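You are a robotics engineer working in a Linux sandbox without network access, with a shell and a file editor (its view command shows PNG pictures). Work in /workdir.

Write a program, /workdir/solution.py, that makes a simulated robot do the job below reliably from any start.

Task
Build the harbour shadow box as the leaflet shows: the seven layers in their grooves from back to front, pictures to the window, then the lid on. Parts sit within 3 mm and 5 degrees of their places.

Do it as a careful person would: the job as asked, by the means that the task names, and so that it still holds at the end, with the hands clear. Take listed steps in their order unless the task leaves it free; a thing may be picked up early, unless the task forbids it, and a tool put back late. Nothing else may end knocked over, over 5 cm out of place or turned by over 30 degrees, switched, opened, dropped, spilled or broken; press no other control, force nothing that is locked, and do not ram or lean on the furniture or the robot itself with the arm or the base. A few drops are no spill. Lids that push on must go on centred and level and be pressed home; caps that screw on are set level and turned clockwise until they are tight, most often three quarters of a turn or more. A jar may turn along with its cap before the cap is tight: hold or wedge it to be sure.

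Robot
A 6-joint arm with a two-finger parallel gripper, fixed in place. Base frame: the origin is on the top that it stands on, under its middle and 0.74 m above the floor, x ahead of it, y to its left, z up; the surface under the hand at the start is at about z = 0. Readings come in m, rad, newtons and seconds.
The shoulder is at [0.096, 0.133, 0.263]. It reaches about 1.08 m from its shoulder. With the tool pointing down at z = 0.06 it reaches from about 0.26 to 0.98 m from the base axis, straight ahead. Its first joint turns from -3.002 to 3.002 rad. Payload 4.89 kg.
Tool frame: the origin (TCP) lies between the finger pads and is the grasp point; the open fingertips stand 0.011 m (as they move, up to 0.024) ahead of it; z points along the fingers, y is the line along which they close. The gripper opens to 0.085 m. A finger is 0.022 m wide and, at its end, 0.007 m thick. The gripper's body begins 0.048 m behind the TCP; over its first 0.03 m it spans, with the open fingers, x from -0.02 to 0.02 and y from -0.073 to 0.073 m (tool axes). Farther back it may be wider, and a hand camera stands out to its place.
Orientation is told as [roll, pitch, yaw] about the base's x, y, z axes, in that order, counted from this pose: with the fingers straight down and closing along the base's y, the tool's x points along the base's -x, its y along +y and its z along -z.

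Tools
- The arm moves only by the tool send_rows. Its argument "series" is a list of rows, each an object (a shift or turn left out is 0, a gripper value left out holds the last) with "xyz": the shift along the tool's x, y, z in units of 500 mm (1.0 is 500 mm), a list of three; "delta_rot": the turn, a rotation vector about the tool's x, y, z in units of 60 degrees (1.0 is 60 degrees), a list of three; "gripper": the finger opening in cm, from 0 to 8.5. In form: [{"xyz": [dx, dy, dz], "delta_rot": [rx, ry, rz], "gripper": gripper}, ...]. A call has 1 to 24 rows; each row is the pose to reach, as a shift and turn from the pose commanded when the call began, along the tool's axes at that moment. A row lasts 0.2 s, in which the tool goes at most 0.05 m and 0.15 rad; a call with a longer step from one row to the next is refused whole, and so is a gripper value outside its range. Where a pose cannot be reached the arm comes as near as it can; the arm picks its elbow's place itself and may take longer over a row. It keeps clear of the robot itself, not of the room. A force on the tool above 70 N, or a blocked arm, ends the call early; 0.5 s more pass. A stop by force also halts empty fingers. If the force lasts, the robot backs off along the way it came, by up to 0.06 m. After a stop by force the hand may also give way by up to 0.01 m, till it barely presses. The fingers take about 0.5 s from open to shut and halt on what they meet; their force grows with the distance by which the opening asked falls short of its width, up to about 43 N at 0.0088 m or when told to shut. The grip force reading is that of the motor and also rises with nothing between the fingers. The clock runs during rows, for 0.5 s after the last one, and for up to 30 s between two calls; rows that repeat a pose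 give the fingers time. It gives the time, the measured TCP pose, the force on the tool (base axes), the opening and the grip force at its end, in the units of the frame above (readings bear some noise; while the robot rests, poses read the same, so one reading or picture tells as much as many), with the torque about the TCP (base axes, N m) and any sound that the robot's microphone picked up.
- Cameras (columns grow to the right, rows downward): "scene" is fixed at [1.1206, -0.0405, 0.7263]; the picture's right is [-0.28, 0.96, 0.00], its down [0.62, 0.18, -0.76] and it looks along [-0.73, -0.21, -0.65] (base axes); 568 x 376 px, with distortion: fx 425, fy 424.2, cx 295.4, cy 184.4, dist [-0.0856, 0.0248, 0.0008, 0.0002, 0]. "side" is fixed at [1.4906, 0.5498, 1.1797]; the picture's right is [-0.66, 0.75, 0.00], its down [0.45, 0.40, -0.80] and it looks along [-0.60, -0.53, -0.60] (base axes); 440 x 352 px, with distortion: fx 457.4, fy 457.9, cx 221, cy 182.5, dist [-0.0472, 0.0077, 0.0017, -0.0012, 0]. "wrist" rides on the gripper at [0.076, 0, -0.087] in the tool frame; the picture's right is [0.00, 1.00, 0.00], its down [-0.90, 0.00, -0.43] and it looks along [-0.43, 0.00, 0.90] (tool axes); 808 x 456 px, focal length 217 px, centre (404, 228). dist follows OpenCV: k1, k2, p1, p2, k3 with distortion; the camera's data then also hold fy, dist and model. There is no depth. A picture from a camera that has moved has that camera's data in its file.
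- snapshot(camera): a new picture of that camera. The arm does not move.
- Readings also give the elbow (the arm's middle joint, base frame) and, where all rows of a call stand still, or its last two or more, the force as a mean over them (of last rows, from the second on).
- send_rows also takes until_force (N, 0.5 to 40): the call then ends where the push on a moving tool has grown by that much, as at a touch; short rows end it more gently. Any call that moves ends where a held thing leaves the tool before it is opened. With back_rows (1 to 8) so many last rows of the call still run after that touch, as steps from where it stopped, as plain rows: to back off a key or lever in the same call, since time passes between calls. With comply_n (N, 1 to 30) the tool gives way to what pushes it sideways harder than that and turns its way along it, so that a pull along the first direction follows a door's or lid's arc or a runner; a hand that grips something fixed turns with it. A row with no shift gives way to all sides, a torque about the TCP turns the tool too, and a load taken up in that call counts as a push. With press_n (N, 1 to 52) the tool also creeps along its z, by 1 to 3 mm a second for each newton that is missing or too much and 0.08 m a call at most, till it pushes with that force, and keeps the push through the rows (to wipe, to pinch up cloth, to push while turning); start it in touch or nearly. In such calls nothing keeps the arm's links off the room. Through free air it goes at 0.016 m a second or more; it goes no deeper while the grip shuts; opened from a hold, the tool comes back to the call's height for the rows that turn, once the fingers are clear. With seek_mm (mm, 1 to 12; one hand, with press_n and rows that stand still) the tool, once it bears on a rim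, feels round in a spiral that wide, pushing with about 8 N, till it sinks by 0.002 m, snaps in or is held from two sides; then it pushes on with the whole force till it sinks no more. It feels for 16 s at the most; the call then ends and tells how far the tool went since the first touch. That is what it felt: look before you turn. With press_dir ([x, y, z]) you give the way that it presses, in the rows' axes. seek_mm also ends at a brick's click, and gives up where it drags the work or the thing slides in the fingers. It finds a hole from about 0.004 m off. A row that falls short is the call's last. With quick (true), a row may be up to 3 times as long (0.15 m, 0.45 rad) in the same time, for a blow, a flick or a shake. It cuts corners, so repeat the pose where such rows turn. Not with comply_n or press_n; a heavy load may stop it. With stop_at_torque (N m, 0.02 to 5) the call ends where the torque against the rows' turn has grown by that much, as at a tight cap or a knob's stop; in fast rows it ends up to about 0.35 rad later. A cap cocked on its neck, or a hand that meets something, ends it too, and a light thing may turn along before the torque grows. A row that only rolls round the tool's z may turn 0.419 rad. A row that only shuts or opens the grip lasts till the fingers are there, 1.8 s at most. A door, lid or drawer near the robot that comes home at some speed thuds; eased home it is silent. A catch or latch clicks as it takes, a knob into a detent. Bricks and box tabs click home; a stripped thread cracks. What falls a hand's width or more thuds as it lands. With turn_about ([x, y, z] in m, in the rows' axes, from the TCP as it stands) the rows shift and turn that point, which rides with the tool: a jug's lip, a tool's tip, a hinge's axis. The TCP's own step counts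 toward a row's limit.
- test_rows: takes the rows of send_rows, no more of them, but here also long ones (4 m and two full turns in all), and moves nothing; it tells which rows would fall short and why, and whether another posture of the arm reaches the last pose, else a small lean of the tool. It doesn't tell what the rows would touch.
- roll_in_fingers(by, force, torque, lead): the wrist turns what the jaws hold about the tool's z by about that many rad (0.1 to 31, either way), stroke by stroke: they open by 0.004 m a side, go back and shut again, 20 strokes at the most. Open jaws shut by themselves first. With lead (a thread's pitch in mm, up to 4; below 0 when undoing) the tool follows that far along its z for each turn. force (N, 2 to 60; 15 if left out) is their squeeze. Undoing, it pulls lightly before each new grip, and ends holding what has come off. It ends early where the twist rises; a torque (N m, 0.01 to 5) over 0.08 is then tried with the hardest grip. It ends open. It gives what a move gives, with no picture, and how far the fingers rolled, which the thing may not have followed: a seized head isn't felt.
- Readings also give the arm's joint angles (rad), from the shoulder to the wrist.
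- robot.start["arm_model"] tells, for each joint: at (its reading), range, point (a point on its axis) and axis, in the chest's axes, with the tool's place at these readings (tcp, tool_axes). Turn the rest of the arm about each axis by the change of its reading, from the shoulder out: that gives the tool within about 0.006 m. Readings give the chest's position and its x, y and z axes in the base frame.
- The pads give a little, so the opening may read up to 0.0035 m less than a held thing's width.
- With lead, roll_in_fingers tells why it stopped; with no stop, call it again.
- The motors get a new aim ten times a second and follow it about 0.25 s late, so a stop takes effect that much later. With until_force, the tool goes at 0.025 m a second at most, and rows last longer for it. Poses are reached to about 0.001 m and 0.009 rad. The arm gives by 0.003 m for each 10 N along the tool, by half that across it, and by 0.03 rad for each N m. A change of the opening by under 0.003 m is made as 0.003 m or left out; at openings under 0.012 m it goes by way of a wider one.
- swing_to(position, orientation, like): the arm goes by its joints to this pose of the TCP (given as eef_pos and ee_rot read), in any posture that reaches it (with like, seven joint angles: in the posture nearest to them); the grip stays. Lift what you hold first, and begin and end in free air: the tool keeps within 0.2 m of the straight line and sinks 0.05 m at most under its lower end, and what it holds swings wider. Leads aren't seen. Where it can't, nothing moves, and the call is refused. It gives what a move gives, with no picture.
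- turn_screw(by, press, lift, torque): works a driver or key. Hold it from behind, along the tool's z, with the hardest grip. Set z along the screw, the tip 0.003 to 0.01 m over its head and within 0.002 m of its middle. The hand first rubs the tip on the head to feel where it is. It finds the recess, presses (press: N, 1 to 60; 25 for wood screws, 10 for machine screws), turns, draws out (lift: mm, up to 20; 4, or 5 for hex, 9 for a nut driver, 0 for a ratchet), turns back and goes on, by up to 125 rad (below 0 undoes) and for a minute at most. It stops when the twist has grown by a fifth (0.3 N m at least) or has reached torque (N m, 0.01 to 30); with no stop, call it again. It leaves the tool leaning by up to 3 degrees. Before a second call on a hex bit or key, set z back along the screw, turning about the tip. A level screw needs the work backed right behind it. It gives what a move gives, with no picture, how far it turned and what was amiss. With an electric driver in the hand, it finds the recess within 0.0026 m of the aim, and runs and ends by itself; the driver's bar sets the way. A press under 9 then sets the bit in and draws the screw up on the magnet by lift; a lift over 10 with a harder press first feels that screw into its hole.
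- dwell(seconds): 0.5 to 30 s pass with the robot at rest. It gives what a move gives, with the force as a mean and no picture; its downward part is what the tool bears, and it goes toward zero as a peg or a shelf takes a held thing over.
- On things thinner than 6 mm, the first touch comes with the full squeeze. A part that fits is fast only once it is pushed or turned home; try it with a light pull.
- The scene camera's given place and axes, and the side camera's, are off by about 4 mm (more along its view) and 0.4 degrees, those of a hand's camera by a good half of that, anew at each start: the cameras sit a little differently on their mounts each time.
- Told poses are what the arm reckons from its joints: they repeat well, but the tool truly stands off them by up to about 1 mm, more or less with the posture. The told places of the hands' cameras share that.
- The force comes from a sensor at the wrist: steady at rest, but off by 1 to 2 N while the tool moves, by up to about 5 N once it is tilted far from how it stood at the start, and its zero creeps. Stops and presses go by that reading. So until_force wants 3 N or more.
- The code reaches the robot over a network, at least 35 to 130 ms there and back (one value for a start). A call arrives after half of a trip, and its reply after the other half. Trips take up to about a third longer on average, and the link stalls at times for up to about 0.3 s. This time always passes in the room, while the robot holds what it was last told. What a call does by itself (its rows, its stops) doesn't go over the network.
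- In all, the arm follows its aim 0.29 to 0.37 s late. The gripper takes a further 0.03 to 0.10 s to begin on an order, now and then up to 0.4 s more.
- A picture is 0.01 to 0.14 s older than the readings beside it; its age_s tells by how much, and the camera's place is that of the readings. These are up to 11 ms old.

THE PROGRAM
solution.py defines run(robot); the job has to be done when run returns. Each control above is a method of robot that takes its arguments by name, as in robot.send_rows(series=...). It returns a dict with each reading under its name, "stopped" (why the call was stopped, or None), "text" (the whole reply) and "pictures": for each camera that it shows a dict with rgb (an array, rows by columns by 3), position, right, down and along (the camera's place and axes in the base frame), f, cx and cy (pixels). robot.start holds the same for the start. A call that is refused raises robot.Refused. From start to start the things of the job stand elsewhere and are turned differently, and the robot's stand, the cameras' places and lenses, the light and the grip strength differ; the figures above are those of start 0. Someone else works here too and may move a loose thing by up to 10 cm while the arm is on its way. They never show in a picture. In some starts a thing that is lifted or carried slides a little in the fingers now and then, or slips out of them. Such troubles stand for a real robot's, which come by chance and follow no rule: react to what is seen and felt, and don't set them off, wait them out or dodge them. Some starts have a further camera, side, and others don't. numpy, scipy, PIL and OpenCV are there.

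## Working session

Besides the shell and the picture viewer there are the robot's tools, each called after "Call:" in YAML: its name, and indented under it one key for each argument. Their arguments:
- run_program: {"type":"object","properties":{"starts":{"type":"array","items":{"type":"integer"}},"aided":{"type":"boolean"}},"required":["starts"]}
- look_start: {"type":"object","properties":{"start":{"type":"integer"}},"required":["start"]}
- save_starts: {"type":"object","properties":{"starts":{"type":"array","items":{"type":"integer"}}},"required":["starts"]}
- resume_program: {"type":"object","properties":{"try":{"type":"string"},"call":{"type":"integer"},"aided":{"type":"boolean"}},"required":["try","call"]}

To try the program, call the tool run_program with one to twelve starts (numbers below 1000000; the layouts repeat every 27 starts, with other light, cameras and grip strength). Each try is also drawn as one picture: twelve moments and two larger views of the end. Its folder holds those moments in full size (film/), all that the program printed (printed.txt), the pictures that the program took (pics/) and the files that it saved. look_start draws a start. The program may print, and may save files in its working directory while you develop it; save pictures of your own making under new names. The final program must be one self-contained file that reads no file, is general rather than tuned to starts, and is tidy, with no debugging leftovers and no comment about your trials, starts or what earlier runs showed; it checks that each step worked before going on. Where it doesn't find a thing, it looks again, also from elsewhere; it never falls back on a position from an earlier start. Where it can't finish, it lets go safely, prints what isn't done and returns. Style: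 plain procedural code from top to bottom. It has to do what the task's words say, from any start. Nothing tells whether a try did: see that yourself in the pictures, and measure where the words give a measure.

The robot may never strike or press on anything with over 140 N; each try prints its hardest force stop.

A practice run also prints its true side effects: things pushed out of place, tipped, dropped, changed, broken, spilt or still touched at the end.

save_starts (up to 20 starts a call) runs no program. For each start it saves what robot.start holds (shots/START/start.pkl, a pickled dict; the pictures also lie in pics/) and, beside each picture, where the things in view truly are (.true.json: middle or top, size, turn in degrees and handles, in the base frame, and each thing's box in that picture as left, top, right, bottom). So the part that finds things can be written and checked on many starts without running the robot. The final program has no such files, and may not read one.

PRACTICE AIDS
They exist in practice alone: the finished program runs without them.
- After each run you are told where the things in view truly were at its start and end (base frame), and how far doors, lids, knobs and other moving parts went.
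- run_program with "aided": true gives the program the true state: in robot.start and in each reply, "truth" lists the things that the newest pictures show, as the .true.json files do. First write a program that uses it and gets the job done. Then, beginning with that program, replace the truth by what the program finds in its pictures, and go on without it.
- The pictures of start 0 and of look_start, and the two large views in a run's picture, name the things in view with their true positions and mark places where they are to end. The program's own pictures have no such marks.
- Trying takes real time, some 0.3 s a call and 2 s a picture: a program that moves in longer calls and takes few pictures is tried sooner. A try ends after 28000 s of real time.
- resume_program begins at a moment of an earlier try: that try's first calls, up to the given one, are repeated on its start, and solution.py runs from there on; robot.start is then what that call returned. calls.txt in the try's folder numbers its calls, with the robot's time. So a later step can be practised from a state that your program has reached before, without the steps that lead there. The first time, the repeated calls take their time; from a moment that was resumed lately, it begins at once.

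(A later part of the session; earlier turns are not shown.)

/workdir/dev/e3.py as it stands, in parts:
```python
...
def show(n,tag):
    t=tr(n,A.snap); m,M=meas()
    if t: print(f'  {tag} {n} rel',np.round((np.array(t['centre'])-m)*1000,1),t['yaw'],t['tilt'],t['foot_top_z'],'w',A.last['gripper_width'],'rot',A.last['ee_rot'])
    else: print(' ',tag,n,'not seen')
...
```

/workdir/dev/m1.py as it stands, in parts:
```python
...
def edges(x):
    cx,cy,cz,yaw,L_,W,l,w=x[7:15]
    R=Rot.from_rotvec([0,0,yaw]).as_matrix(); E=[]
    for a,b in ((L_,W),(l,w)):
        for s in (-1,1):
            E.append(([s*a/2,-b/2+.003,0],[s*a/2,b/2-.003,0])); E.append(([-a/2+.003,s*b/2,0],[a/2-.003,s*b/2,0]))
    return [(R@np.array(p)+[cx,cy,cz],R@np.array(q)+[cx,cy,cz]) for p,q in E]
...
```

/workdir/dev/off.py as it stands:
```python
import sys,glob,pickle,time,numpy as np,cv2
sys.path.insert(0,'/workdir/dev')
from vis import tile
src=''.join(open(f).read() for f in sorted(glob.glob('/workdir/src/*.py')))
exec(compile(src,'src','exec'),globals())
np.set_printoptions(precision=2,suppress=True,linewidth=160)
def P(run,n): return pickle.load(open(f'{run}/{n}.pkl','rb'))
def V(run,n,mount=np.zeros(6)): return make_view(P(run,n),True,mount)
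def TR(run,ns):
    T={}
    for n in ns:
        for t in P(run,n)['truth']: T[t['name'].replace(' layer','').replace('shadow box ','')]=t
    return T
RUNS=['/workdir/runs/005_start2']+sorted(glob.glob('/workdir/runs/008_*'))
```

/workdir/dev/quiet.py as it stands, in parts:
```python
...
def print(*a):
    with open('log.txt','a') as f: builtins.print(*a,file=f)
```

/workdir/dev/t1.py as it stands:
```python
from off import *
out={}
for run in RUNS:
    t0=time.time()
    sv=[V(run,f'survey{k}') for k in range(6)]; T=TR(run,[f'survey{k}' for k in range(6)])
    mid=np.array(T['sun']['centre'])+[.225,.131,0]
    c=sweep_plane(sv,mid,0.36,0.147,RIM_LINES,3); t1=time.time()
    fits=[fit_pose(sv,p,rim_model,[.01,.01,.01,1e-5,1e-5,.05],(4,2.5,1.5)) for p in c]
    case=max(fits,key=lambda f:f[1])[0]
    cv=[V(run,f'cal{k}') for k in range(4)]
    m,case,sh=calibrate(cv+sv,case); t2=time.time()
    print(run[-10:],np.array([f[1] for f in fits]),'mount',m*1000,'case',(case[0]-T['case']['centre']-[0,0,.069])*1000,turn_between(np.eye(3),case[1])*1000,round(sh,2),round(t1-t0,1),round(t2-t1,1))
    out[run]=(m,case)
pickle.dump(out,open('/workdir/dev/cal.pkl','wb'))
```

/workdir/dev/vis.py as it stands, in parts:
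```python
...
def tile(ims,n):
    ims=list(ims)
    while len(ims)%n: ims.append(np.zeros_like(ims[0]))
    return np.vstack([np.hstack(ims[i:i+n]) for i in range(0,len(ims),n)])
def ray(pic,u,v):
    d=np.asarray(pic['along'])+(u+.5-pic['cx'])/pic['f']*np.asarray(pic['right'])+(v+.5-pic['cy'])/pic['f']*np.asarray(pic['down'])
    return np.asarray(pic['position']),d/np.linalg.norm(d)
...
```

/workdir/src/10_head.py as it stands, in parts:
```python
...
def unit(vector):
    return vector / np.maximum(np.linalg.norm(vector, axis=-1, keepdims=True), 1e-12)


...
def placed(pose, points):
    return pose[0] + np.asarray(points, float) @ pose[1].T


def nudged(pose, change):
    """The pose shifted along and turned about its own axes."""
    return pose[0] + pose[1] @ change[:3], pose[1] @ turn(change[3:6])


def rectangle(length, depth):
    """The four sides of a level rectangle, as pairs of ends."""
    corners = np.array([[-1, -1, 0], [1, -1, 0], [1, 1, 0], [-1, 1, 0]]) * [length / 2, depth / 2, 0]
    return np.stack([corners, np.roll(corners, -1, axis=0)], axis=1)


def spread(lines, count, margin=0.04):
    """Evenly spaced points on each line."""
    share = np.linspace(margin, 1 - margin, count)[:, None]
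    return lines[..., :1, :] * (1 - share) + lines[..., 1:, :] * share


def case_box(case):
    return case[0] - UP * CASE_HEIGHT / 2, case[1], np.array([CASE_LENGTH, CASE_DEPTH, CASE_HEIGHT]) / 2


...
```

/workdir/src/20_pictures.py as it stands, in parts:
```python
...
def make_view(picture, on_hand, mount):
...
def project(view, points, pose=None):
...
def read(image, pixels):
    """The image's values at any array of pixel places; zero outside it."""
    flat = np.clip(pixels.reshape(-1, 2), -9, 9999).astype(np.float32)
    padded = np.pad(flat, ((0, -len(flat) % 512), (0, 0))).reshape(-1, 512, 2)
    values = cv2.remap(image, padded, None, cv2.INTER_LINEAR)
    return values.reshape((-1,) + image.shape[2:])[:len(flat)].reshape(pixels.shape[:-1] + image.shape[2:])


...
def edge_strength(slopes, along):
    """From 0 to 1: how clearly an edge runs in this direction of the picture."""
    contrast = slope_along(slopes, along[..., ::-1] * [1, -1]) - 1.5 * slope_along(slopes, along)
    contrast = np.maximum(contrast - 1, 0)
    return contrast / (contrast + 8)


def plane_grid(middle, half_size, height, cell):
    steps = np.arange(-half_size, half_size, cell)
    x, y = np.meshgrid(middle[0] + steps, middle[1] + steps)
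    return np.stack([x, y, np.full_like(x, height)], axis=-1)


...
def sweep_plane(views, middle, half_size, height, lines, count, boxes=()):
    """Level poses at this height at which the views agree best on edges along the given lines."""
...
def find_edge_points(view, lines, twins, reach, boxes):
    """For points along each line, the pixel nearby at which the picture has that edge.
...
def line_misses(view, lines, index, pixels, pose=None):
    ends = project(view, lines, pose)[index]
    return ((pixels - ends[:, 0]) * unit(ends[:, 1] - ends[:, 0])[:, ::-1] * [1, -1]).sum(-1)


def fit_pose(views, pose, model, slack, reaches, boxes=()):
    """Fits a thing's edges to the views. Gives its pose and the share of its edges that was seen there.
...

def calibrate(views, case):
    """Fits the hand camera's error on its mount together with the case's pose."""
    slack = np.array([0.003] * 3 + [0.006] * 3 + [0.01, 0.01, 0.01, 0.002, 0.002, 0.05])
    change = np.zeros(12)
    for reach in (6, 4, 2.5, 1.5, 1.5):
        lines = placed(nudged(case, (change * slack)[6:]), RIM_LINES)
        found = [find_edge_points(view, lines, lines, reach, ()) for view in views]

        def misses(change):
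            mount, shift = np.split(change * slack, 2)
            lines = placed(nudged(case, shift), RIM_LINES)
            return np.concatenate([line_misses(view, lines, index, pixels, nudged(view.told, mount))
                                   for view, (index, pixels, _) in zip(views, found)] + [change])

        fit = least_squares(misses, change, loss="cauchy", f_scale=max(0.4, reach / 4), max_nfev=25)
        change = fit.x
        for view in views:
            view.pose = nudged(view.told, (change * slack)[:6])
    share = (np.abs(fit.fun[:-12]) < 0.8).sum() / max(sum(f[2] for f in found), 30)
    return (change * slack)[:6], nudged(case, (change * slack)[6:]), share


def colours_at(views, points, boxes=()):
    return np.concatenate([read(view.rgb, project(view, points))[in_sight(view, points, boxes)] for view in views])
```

```bash
cd /workdir; python3 - <<'EOF'
s=open('src/20_pictures.py').read()
i=s.index('def calibrate'); j=s.index('def colours_at')
s=s[:i]+'''def best_shift(view, lines, axes):
    """The small shift within a plane that lays the lines best over the view's edges."""
    shifts = plane_grid((0, 0), 0.012, 0.0, 0.0007).reshape(-1, 3) @ axes.T
    pixels = project(view, spread(lines, 16) + shifts[:, None, None])
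    along = unit(pixels[:, :, -1:] - pixels[:, :, :1])
    strength = edge_strength(read(view.slopes, pixels), along) * read(view.free, pixels)
    return shifts[strength.sum(axis=(1, 2)).argmax()]


def calibrate(views, case):
    """Fits the hand camera's error on its mount together with the case's pose."""
    slack = np.array([0.003] * 3 + [0.005] * 3 + [0.01, 0.01, 0.01, 1e-6, 1e-6, 0.05])
    change = np.zeros(12)
    for reach in (3, 2.5, 1.5, 1.5):
        found = []
        for view in views:
            lines = placed(nudged(case, (change * slack)[6:]), RIM_LINES)
            if reach > 2:
                lines = lines + best_shift(view, lines, case[1])
            found.append(find_edge_points(view, lines, lines, reach, ()))

        def misses(change):
            mount, shift = np.split(change * slack, 2)
            lines = placed(nudged(case, shift), RIM_LINES)
            return np.concatenate([line_misses(view, lines, index, pixels, nudged(view.told, mount))
                                   for view, (index, pixels, _) in zip(views, found)] + [change])

        fit = least_squares(misses, change, loss="soft_l1", f_scale=reach / 4, max_nfev=40)
        change = fit.x
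        for view in views:
            view.pose = nudged(view.told, (change * slack)[:6])
    share = (np.abs(fit.fun[:-12]) < 0.8).sum() / max(sum(f[2] for f in found), 30)
    return (change * slack)[:6], nudged(case, (change * slack)[6:]), share


'''+s[j:]
open('src/20_pictures.py','w').write(s)
EOF
cd dev; python3 t1.py; cat > t2.py <<'EOF'
from off import *
cal=pickle.load(open('/workdir/dev/cal.pkl','rb'))
for run in RUNS[:9:2]:
    m,case=cal[run]; t0=time.time()
    sv=[V(run,f'survey{k}',m) for k in range(6)]; T=TR(run,[f'survey{k}' for k in range(6)])
    mid=np.array(T['sun']['centre'])+[.225,.131,0]
    boxes=(BASE_PLATE,case_box(case))
    wood=np.median(colours_at(sv,placed(case,spread(rectangle(.165,.103),20))),axis=0)
    top=case[0][2]-CASE_HEIGHT+LAYER_HEIGHT
    c=sweep_plane(sv,mid,0.40,top,rectangle(LAYER_WIDTH,0)[:1],24,boxes); t1=time.time()
    print(run,wood)
    for i,p in enumerate(c):
        p=(p[0]-UP*LAYER_HEIGHT/2,p[1])
        q,sh=fit_pose(sv,p,standing_model,[.01,.004,.0005,.03,.002,.03],(6,3,1.5),boxes)
        n=min(PAINTS,key=lambda n:np.linalg.norm(T[n]['centre']-q[0])); e=(q[0]-T[n]['centre'])*1000
        if sh<0.55: continue
        cols=[]
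        for side in (1,-1):
            pts=placed(q,[[x,side*.001,.057-z] for x in np.linspace(-.06,.06,25) for z in (.005,.007)])
            vs=[v for v in sv if side*unit(v.pose[0]-pts[25])@q[1][:,1]>0.22]
            cc=colours_at(vs,pts,boxes) if vs else np.zeros((0,3))
            cols.append((np.median(cc,axis=0)/wood if len(cc) else np.zeros(3),len(cc)))
        if q[1][1,1]<0: cols=cols[::-1]
        print('  ',i,round(sh,2),n,e.round(1),cols[0][0],cols[0][1],cols[1][0],cols[1][1])
    print(round(t1-t0,1),round(time.time()-t1,1))
EOF
python3 t2.py
```

```text
005_start2 [0.98 0.82 0.83] mount [ 2.37  0.73  2.97  1.36 -0.17  0.08] case [-0.07  0.75 -0.04] [-0.    0.   -0.15] 0.98 3.0 0.5
008_start1 [0.97 0.84 0.83] mount [0.86 0.18 0.6  3.32 0.92 5.72] case [ 0.24  0.24 -0.52] [-0.   0.  -0.8] 0.98 2.8 0.5
08_start13 [0.98 0.84 0.82] mount [-1.71 -1.69 -1.75  2.56 -0.99 -1.18] case [ 0.28  0.55 -0.85] [-0.    0.    0.35] 0.98 2.8 0.5
08_start21 [0.96 0.84 0.85] mount [ 0.01  0.66 -2.37 -3.39  1.74  1.23] case [ 0.69  0.51 -1.14] [-0.   -0.   -0.24] 0.98 2.9 0.5
008_start3 [0.97 0.83 0.83] mount [-2.86 -0.72 -5.86  0.66  1.18  4.06] case [ 0.44 -0.15 -0.69] [-0.   -0.   -0.86] 0.98 2.7 0.5
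08_start34 [0.97 0.85 0.78] mount [-1.2   3.22  4.25  1.64  2.11 -1.49] case [ 0.35 -0.38 -0.6 ] [-0.    0.   -1.14] 0.97 2.9 0.5
08_start42 [0.96 0.86 0.78] mount [-0.62 -0.2   3.45  6.25  0.75  2.29] case [ 0.75  0.24 -0.44] [-0.    0.    0.39] 0.97 3.1 0.6
008_start5 [0.96 0.82 0.85] mount [ 3.25 -1.45  1.11 -2.16 -4.14 -0.55] case [ 0.03  0.07 -0.87] [ 0.    0.   -1.44] 0.98 3.0 0.5
008_start7 [0.97 0.82 0.83] mount [ 1.55  0.1  -2.87 -2.73  0.53  1.6 ] case [ 0.57  0.58 -0.29] [-0.   -0.   -0.96] 0.97 3.1 0.5
/workdir/runs/005_start2 [227.97 211.17 179.55]
   0 0.8 sun [  33.8 -146.9   -0. ] [0. 0. 0.] 0 [0. 0. 0.] 0
   1 0.83 cloud [-0.3  0.2 -0.1] [0.99 1.09 1.28] 50 [0.51 0.52 0.5 ] 50
   2 0.8 sun [  35.1 -171.3   -0. ] [0. 0. 0.] 0 [0. 0. 0.] 0
   3 0.83 whale [0.5 1.5 2. ] [0. 0. 0.] 0 [0.54 0.52 0.52] 81
   4 0.75 boat [-54.4 288.7  -0. ] [0. 0. 0.] 0 [0. 0. 0.] 0
   5 0.59 sun [ 27.4 -27.4  -0.1] [0. 0. 0.] 0 [0. 0. 0.] 0
   6 0.82 cliff [ 0.5 -1.1 -2.1] [0.54 0.59 0.74] 86 [0. 0. 0.] 0
   7 0.85 boat [0.3 0.  0.8] [0.28 0.62 0.75] 50 [0. 0. 0.] 0
   8 0.99 boat [-53.9 189.3  -0. ] [0. 0. 0.] 0 [0. 0. 0.] 0
   9 0.61 boat [-52.3 132.1  -0. ] [0. 0. 0.] 0 [0. 0. 0.] 0
   10 0.83 sun [ 0.  -0.4 -0.2] [0.77 0.77 0.61] 50 [0. 0. 0.] 0
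   11 0.79 kelp [ 0.3  0.2 -0.8] [0.34 0.65 0.56] 80 [0. 0. 0.] 0
   14 0.72 boat [-53.9 116.9  -0. ] [0. 0. 0.] 0 [0. 0. 0.] 0
   15 0.77 sun [  38.5 -184.6   -0. ] [0. 0. 0.] 0 [0. 0. 0.] 0
   16 0.73 boat [-54.8 302.2  -0. ] [0. 0. 0.] 0 [0. 0. 0.] 0
   19 0.81 surf [0.1 1.  7.1] [0.42 0.39 0.77] 50 [0. 0. 0.] 0
   21 0.68 kelp [-222.4   18.2   -8. ] [0. 0. 0.] 0 [0. 0. 0.] 0
3.9 1.0
/workdir/runs/008_start13 [245.34 220.93 188.36]
   0 0.85 sun [  15.8 -106.1   -0.9] [0. 0. 0.] 0 [0. 0. 0.] 0
   1 0.79 sun [  17.8 -147.7   -0.8] [0. 0. 0.] 0 [0. 0. 0.] 0
   2 0.79 sun [  18.8 -167.8   -0.8] [0. 0. 0.] 0 [0. 0. 0.] 0
   3 0.85 cloud [ 0.  -0.3  1.9] [0.92 1.02 1.21] 50 [0.51 0.52 0.55] 50
   4 0.79 cliff [ 0.9  0.1 -3.6] [0.53 0.59 0.74] 87 [0. 0. 0.] 0
   5 0.79 whale [-0.4 -3.7  0.2] [0. 0. 0.] 0 [0.53 0.5  0.5 ] 81
   6 0.86 sun [ 0.4 -0.5 -0.8] [0.7  0.7  0.57] 50 [0. 0. 0.] 0
   7 0.88 boat [ 0.4 -0.3  0.7] [0.25 0.56 0.69] 50 [0. 0. 0.] 0
   9 0.56 boat [-87.3  85.2  -0.9] [0. 0. 0.] 0 [0.65 0.6  0.56] 100
   12 0.79 kelp [ 0.5 -0.2  3.7] [0.38 0.71 0.63] 78 [0. 0. 0.] 0
   13 0.91 surf [ 0.3 -0.4 -1.6] [0.39 0.36 0.72] 50 [0. 0. 0.] 0
   20 0.73 boat [-76.6  13.4  -0.8] [0.28 0.4  0.45] 50 [0. 0. 0.] 0
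   21 0.76 sun [  21.7 -185.4   -0.8] [0. 0. 0.] 0 [0. 0. 0.] 0
4.0 1.0
/workdir/runs/008_start3 [247.82 226.96 193.06]
   0 0.94 sun [  12.2 -122.1   -0.7] [0. 0. 0.] 0 [0. 0. 0.] 0
   1 0.95 sun [  13.  -158.3   -0.7] [0. 0. 0.] 0 [0. 0. 0.] 0
   2 0.86 cloud [0.2 0.1 2.1] [0.89 0.99 1.17] 50 [0.46 0.47 0.48] 50
   4 0.56 boat [-99.5 252.8  -0.7] [0. 0. 0.] 0 [0. 0. 0.] 0
   7 0.72 whale [-1.3 -3.   1.1] [0. 0. 0.] 0 [0.52 0.5  0.49] 83
   8 0.86 cliff [ 0.8  0.7 -3. ] [0.49 0.54 0.68] 87 [0. 0. 0.] 0
   9 0.86 sun [ 0.5 -0.2 -0.7] [0.74 0.75 0.61] 50 [0. 0. 0.] 0
   10 0.9 boat [0.2 0.4 0.6] [0.27 0.61 0.75] 50 [0. 0. 0.] 0
   12 0.73 boat [-77.   13.9  -0.6] [0. 0. 0.] 0 [0. 0. 0.] 0
   13 0.82 kelp [ 0.4  0.3 -0.6] [0.31 0.61 0.53] 80 [0. 0. 0.] 0
   14 0.95 surf [ 0.2 -0.1 -1.1] [0.41 0.39 0.77] 50 [0. 0. 0.] 0
   16 0.55 cloud [-36.   18.6  -4.3] [0. 0. 0.] 0 [0.34 0.36 0.35] 82
   18 0.68 boat [ 1.  -8.2 -0.6] [0.54 0.62 0.71] 50 [0. 0. 0.] 0
   19 0.59 kelp [-32.5 -10.9   3.8] [0.83 0.81 0.79] 94 [0. 0. 0.] 0
   20 0.62 kelp [-2.4 -4.1 -0.3] [0.53 0.67 0.64] 81 [0. 0. 0.] 0
   23 1.0 sun [  13.8 -169.3   -0.7] [0. 0. 0.] 0 [0. 0. 0.] 0
4.0 1.0
/workdir/runs/008_start42 [254.09 242.29 204.17]
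   1 0.6 sun [  62.6 -123.2   -0.4] [0. 0. 0.] 0 [0. 0. 0.] 0
   4 0.92 cloud [ 0.8 -0.6  1.8] [0.9  0.94 1.13] 50 [0.46 0.45 0.44] 50
   5 0.88 whale [ 0.7 -0.1  1.8] [0. 0. 0.] 0 [0.56 0.51 0.51] 80
   6 0.86 cliff [ 1.4 -0.4 -0.5] [0.52 0.55 0.7 ] 84 [0. 0. 0.] 0
   7 0.93 boat [ 0.6 -0.8  0.4] [0.28 0.6  0.72] 50 [0. 0. 0.] 0
   8 0.63 sun [  67.3 -161.2   -0.4] [0. 0. 0.] 0 [0. 0. 0.] 0
   9 0.87 sun [ 1.  -0.9 -0.5] [0.76 0.73 0.58] 50 [0. 0. 0.] 0
   11 0.74 boat [-76.   12.7  -0.5] [0. 0. 0.] 0 [0.32 0.43 0.48] 50
   13 0.91 kelp [ 1.2  0.1 -0.6] [0.32 0.61 0.53] 78 [0. 0. 0.] 0
   14 0.97 surf [ 1.  -0.8 -0.6] [0.42 0.38 0.76] 50 [0. 0. 0.] 0
   16 0.61 whale [-37.2  -8.    2.2] [0. 0. 0.] 0 [0.57 0.52 0.52] 96
   18 0.66 kelp [-1.2 -3.2 -0. ] [0.66 0.67 0.64] 79 [0. 0. 0.] 0
   19 0.72 boat [  1.5 -10.1  -1.2] [0.54 0.65 0.72] 50 [0. 0. 0.] 0
3.9 1.0
/workdir/runs/008_start7 [226.83 196.24 158.7 ]
   0 0.96 sun [  25.9 -132.5   -0.3] [0. 0. 0.] 0 [0. 0. 0.] 0
   1 0.83 sun [  27.1 -156.8   -0.3] [0. 0. 0.] 0 [0. 0. 0.] 0
   3 0.79 cloud [ 0.3 -0.2 -0.3] [0.83 0.92 1.11] 50 [0.46 0.48 0.46] 50
   7 0.77 whale [1.2 1.4 2.8] [0. 0. 0.] 0 [0.52 0.49 0.53] 82
   8 0.8 cliff [ 0.9 -0.7 -2.5] [0.46 0.5  0.63] 88 [0. 0. 0.] 0
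   9 0.82 boat [ 0.9  0.1 -0.6] [0.3  0.65 0.79] 50 [0. 0. 0.] 0
   10 0.79 sun [ 1.1 -0.3 -0.3] [0.72 0.72 0.6 ] 50 [0. 0. 0.] 0
   11 0.69 boat [-75.8  13.9  -0.4] [0. 0. 0.] 0 [0.27 0.37 0.41] 50
   12 0.83 sun [  27.8 -170.5   -0.3] [0. 0. 0.] 0 [0. 0. 0.] 0
   15 0.74 kelp [ 0.7 -0.2 -1.3] [0.29 0.56 0.49] 82 [0. 0. 0.] 0
   21 0.69 kelp [-221.6   18.2   -8.5] [0. 0. 0.] 0 [0. 0. 0.] 0
4.3 0.9
```

```bash
cd /workdir; cat >> src/20_pictures.py <<'EOF'
def stripe_end(view, inner, outer, normal):
    """Where a layer's top edge, seen edge on, ends on the way from inner to outer."""
    share = np.linspace(0, 1, 240)[:, None]
    points = inner + share * (outer - inner)
    pixels = project(view, points)
    width = project(view, points + normal * LAYER_THICKNESS) - pixels
    aside = width / 2 + 2.2 * unit(width)
    best = None
    for slip in np.arange(-2.5, 2.6, 0.5):
        middle = pixels + slip * unit(width)
        own, left, right = (read(view.rgb, middle + k * aside) for k in (0, -1, 1))
        stands_out = np.minimum(np.linalg.norm(own - left, axis=1), np.linalg.norm(own - right, axis=1))
        if best is None or stands_out[:80].mean() > best[0]:
            best = stands_out[:80].mean(), own, left, right
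    contrast, own, left, right = best
    if contrast < 8:
        return None
    unlike_ground = np.min([np.linalg.norm(own - c, axis=1) for c in (left, right, (left + right) / 2)], axis=0)
    end = 80
    for _ in range(3):
        paint = np.median(own[max(end - 70, 0):end - 8], axis=0)
        unlike_paint = np.linalg.norm(own - paint, axis=1)
        lean = (unlike_ground - unlike_paint) / (unlike_ground + unlike_paint + 10)
        end = max(int(np.cumsum(lean).argmax()), 20)
    return points[end] if 20 < end < 230 else None


def measure_held(view, layer):
    """Corrects a held layer's pose by the two ends of its top edge; None where they don't show."""
    eye = (view.pose[0] - layer[0]) @ layer[1]
    near = np.copysign(LAYER_WIDTH / 2, eye[0])
    rays = []
    for x, inside, outside in ((near, 0.020, 0.010), (-near, 0.052, 0.012)):
        inner, outer = placed(layer, [[x - np.copysign(d, x), 0, LAYER_HEIGHT / 2] for d in (inside, -outside)])
        end = stripe_end(view, inner, outer, layer[1][:, 1])
        if end is None:
            return None
        rays.append((end - view.pose[0]) @ layer[1])
    across = np.array([[ray[2], -ray[0]] for ray in rays])
    corners = np.array([[near, LAYER_HEIGHT / 2], [-near, LAYER_HEIGHT / 2]]) - eye[[0, 2]]
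    along, up = np.linalg.solve(across, -(across * corners).sum(1))
    return np.array([along, 0, up])


EOF
cd dev; cat > t3.py <<'EOF'
from off import *
cal=pickle.load(open('/workdir/dev/cal.pkl','rb'))
for run in RUNS:
    m,case=cal[run]
    for stage in ('hover','in'):
        out=[]
        for n in PAINTS:
            p=P(run,f'{n}_{stage}'); v=make_view(p,True,m)
            if not 0.001<p['w']<0.0027: out.append('     -     '); continue
            R=Rotation.from_euler('xyz',p['ee_rot']).as_matrix(); pos=np.array(p['eef_pos'])-R[:,2]*0.063
            d=measure_held(v,(pos,R)); t=TR(run,[f'{n}_{stage}'])[n]
            out.append('   None    ' if d is None else '%5.1f %5.1f'%tuple(((pos+R@d-t['centre'])*1000)[[0,2]]))
        print(run[-8:],stage[:2],' |'.join(out))
EOF
python3 t3.py
```

```text
5_start2 ho    None     | 25.5 -56.9 |   None     |   None     |   None     |   None     |   None    
5_start2 in    None     |   None     |   None     |   None     |   None     |   None     |   None    
8_start1 ho    None     |     -      |   None     |   None     |   None     |   None     |   None    
8_start1 in    None     |     -      |   None     |   None     |   None     |   None     |   None    
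_start13 ho      -      |   None     |   None     |   None     |   None     |   None     |   None    
_start13 in      -      |   None     |   None     |   None     |   None     |   None     |   None    
_start21 ho    None     |   None     |   None     |   None     |   None     |   None     |   None    
_start21 in    None     |   None     |   None     |   None     |   None     |   None     |   None    
8_start3 ho    None     |   None     |   None     |   None     |   None     |   None     | 23.2 -61.3
8_start3 in    None     |   None     |   None     |   None     |   None     |   None     |   None    
_start34 ho      -      |   None     |   None     |   None     |   None     |     -      |   None    
_start34 in      -      |   None     |   None     |   None     |   None     |     -      |   None    
_start42 ho    None     |   None     |   None     |   None     |   None     |   None     |   None    
_start42 in    None     |   None     |   None     |   None     |   None     |   None     |   None    
8_start5 ho    None     |   None     |   None     |   None     |   None     |   None     |   None    
8_start5 in    None     |   None     |   None     |   None     |   None     |     -      |   None    
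8_start7 ho    None     |   None     |   None     |     -      |   None     |   None     |   None    
8_start7 in    None     |   None     |   None     |     -      |   None     |   None     |   None    
```

```bash
cd /workdir/dev; cat > t4.py <<'EOF'
from off import *
cal=pickle.load(open('/workdir/dev/cal.pkl','rb'))
ims=[]
for run in (RUNS[0],RUNS[4]):
    m,case=cal[run]
    for n in PAINTS:
        p=P(run,f'{n}_hover'); v=make_view(p,True,m)
        R=Rotation.from_euler('xyz',p['ee_rot']).as_matrix(); pos=np.array(p['eef_pos'])-R[:,2]*0.063
        px=project(v,placed((pos,R),[[x,0,.057] for x in (-.086,-.076,-.056,.024,.076,.088)]))
        im=np.vstack([p['rgb'][90:180,386:422],p['rgb'][280:400,386:422]])[:,:,::-1]
        im=cv2.resize(im,None,fx=3,fy=3,interpolation=cv2.INTER_CUBIC)
        for u,w in px:
            y=int((w-90+.5)*3 if w<200 else (w-280+90+.5)*3); cv2.line(im,(0,y),(20,y),(0,0,255))
        ims.append(im)
print(px)
cv2.imwrite('/workdir/v/a.png',tile(ims,14))
EOF
python3 t4.py
```

```text
[[410.54 103.33]
 [410.27 131.21]
 [409.8  179.62]
 [408.53 310.44]
 [408.   364.3 ]
 [407.9  374.59]]
```

View /workdir/v/a.png

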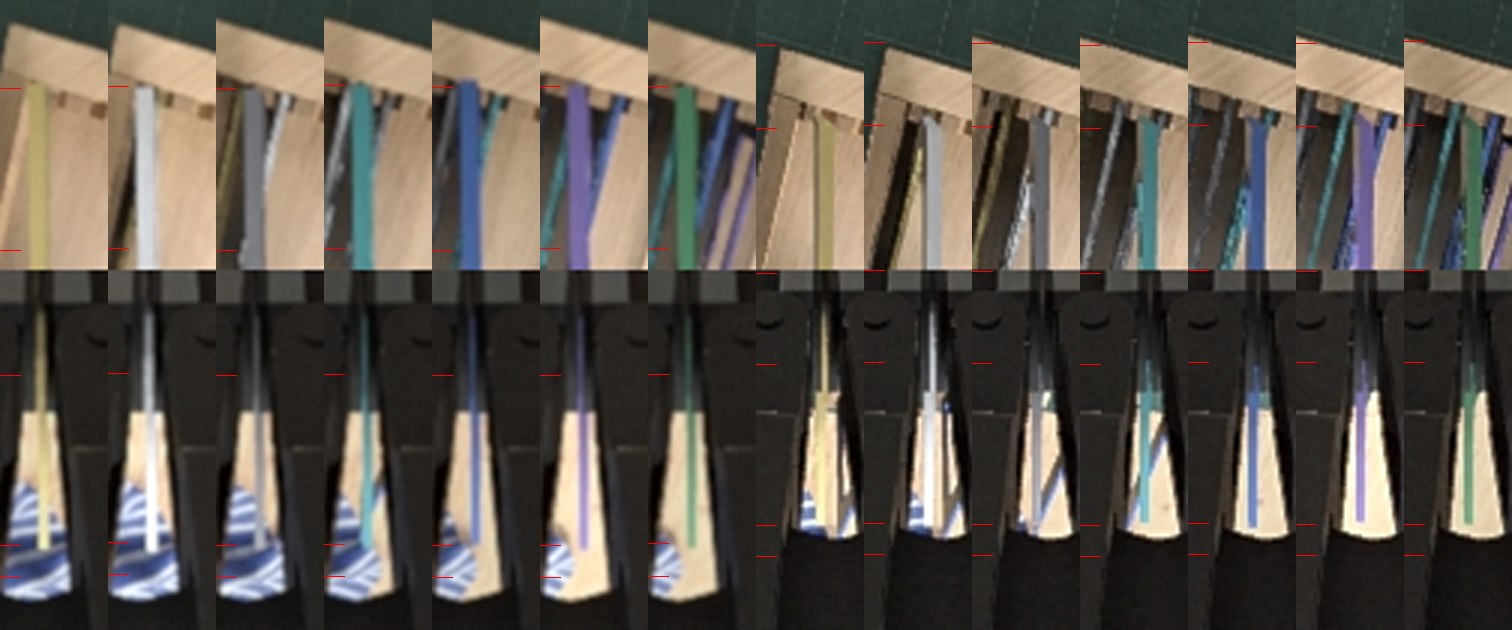

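```bash
cd /workdir && ls -la . src dev runs && cat src/10_head.py
```

```text
.:
total 44
drwxr-xr-x  9 agent agent 4096 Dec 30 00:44 .
drwxr-xr-x 22 root  root  4096 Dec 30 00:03 ..
drwxr-xr-x  2 agent agent 4096 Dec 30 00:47 dev
drwxr-xr-x  2 agent agent 4096 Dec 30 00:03 pics
drwxr-xr-x 15 agent agent 4096 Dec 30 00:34 runs
drwxr-xr-x 32 agent agent 4096 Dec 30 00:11 shots
-rw-r--r--  1 agent agent 6366 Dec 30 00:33 solution.py
drwxr-xr-x  2 agent agent 4096 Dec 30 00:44 src
drwxr-xr-x  3 agent agent 4096 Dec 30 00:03 start0
drwxr-xr-x  2 agent agent 4096 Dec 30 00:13 v

dev:
total 76
drwxr-xr-x 2 agent agent 4096 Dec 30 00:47 .
drwxr-xr-x 9 agent agent 4096 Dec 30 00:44 ..
-rw-r--r-- 1 agent agent 2529 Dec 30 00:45 cal.pkl
-rw-r--r-- 1 agent agent  268 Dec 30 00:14 cal0.pkl
-rw-r--r-- 1 agent agent 1283 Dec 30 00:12 e1.py
-rw-r--r-- 1 agent agent 1419 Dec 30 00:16 e2.py
-rw-r--r-- 1 agent agent 3940 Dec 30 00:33 e3.py
-rw-r--r-- 1 agent agent  635 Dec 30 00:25 e4.py
-rw-r--r-- 1 agent agent 4058 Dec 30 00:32 e5.py
-rw-r--r-- 1 agent agent 2334 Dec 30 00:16 lib.py
-rw-r--r-- 1 agent agent 2845 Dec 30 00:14 m1.py
-rw-r--r-- 1 agent agent  489 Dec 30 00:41 odd.py
-rw-r--r-- 1 agent agent  638 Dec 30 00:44 off.py
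-rw-r--r-- 1 agent agent   92 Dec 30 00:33 quiet.py
-rw-r--r-- 1 agent agent  763 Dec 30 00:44 t1.py
-rw-r--r-- 1 agent agent 1401 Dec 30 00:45 t2.py
-rw-r--r-- 1 agent agent  651 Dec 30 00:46 t3.py
-rw-r--r-- 1 agent agent  752 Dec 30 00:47 t4.py
-rw-r--r-- 1 agent agent 1617 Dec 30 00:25 vis.py

runs:
total 60
drwxr-xr-x 15 agent agent 4096 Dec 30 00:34 .
drwxr-xr-x  9 agent agent 4096 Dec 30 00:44 ..
drwxr-xr-x  4 agent agent 4096 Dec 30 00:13 003_start0
drwxr-xr-x  4 agent agent 4096 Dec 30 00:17 004_start0
drwxr-xr-x  4 agent agent 4096 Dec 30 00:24 005_start2
drwxr-xr-x  3 agent agent 4096 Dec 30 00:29 006_start2
drwxr-xr-x  4 agent agent 4096 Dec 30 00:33 007_start2
drwxr-xr-x  4 agent agent 4096 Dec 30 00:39 008_start1
drwxr-xr-x  4 agent agent 4096 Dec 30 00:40 008_start13
drwxr-xr-x  4 agent agent 4096 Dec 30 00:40 008_start21
drwxr-xr-x  4 agent agent 4096 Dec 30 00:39 008_start3
drwxr-xr-x  4 agent agent 4096 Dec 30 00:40 008_start34
drwxr-xr-x  4 agent agent 4096 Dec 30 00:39 008_start42
drwxr-xr-x  4 agent agent 4096 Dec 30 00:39 008_start5
drwxr-xr-x  4 agent agent 4096 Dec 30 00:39 008_start7

src:
total 28
drwxr-xr-x 2 agent agent  4096 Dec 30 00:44 .
drwxr-xr-x 9 agent agent  4096 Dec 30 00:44 ..
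-rw-r--r-- 1 agent agent  3804 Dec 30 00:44 10_head.py
-rw-r--r-- 1 agent agent 13124 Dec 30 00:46 20_pictures.py
"""Builds the harbour shadow box: seven layers into their grooves, back to front, then the lid.

Lengths are in metres, angles in radians. A pose is a pair (position, axes as columns).
A layer's axes are: along its width, out of its picture, up. The case's are: along its
length, out of its window, up, from the middle of its rim. The lid's start at its top face.
"""
from types import SimpleNamespace

import cv2
import numpy as np
from scipy.optimize import least_squares, linear_sum_assignment
from scipy.spatial.transform import Rotation

# The layers in the leaflet's order, each with its paint as a share of the case's wood (R, G, B).
PAINTS = {
    "sun": (0.85, 0.90, 0.60),
    "cloud": (0.80, 0.95, 1.20),
    "cliff": (0.48, 0.56, 0.76),
    "boat": (0.25, 0.62, 0.78),
    "whale": (0.26, 0.46, 0.96),
    "surf": (0.48, 0.44, 0.96),
    "kelp": (0.25, 0.58, 0.44),
}
BARE_BACK = (0.55, 0.52, 0.48)

LAYER_WIDTH, LAYER_HEIGHT, LAYER_THICKNESS = 0.152, 0.114, 0.002
CASE_LENGTH, CASE_DEPTH, CASE_HEIGHT = 0.1772, 0.1110, 0.138
OPENING_LENGTH, OPENING_DEPTH = 0.1532, 0.0952
GROOVE_PITCH = 0.013
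SEATED_TOP = -0.008              # a seated layer's top edge, from the rim
LID_TOP, LID_PLUG = 0.014, 0.006  # from the lid's underside
KNOB_HEIGHT = 0.022
MAT_THICKNESS = 0.009

FINGERTIPS = 0.024               # ahead of the TCP with the fingers nearly shut
CAMERA_IN_TOOL = np.array([0.076, 0.0, -0.087])
HAND_IN_PICTURE = np.array([(340, 240), (315, 290), (260, 298), (85, 456),
                            (723, 456), (548, 298), (493, 290), (468, 240)])
BASE_PLATE = (np.array([0.0, 0.0, 0.088]), np.eye(3), np.array([0.152, 0.217, 0.022]))

UP = np.array([0.0, 0.0, 1.0])
FINGERS_DOWN = np.diag([-1.0, 1.0, -1.0])


class GiveUp(Exception):
    """The job cannot be taken any further."""


# ---------------------------------------------------------------- geometry

def turn(vector):
    return Rotation.from_rotvec(vector).as_matrix()


def turn_between(start, end):
    return Rotation.from_matrix(end @ start.T).as_rotvec()


def unit(vector):
    return vector / np.maximum(np.linalg.norm(vector, axis=-1, keepdims=True), 1e-12)


def yaw_of(axes):
    return np.arctan2(axes[1, 0], axes[0, 0])


def placed(pose, points):
    return pose[0] + np.asarray(points, float) @ pose[1].T


def nudged(pose, change):
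    """The pose shifted along and turned about its own axes."""
    return pose[0] + pose[1] @ change[:3], pose[1] @ turn(change[3:6])


def rectangle(length, depth):
    """The four sides of a level rectangle, as pairs of ends."""
    corners = np.array([[-1, -1, 0], [1, -1, 0], [1, 1, 0], [-1, 1, 0]]) * [length / 2, depth / 2, 0]
    return np.stack([corners, np.roll(corners, -1, axis=0)], axis=1)


def spread(lines, count, margin=0.04):
    """Evenly spaced points on each line."""
    share = np.linspace(margin, 1 - margin, count)[:, None]
    return lines[..., :1, :] * (1 - share) + lines[..., 1:, :] * share


def case_box(case):
    return case[0] - UP * CASE_HEIGHT / 2, case[1], np.array([CASE_LENGTH, CASE_DEPTH, CASE_HEIGHT]) / 2


def hidden(eye, points, box):
    """Whether the box (middle, axes, half sizes) lies between the eye and each point."""
    middle, axes, half = box
    start = (eye - middle) @ axes
    step = (points - eye) @ axes + 1e-9
    low, high = (-half - start) / step, (half - start) / step
    enter, leave = np.minimum(low, high).max(-1), np.maximum(low, high).min(-1)
    return (enter < leave) & (enter < 0.98) & (leave > 0)


RIM_LINES = np.concatenate([rectangle(CASE_LENGTH, CASE_DEPTH), rectangle(OPENING_LENGTH, OPENING_DEPTH)])
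LID_LINES = rectangle(CASE_LENGTH, CASE_DEPTH)
LAYER_LINES = rectangle(LAYER_WIDTH, LAYER_HEIGHT)[:, :, [0, 2, 1]]      # bottom, side, top, side
LAYER_OUTWARD = unit(LAYER_LINES.mean(axis=1))
```

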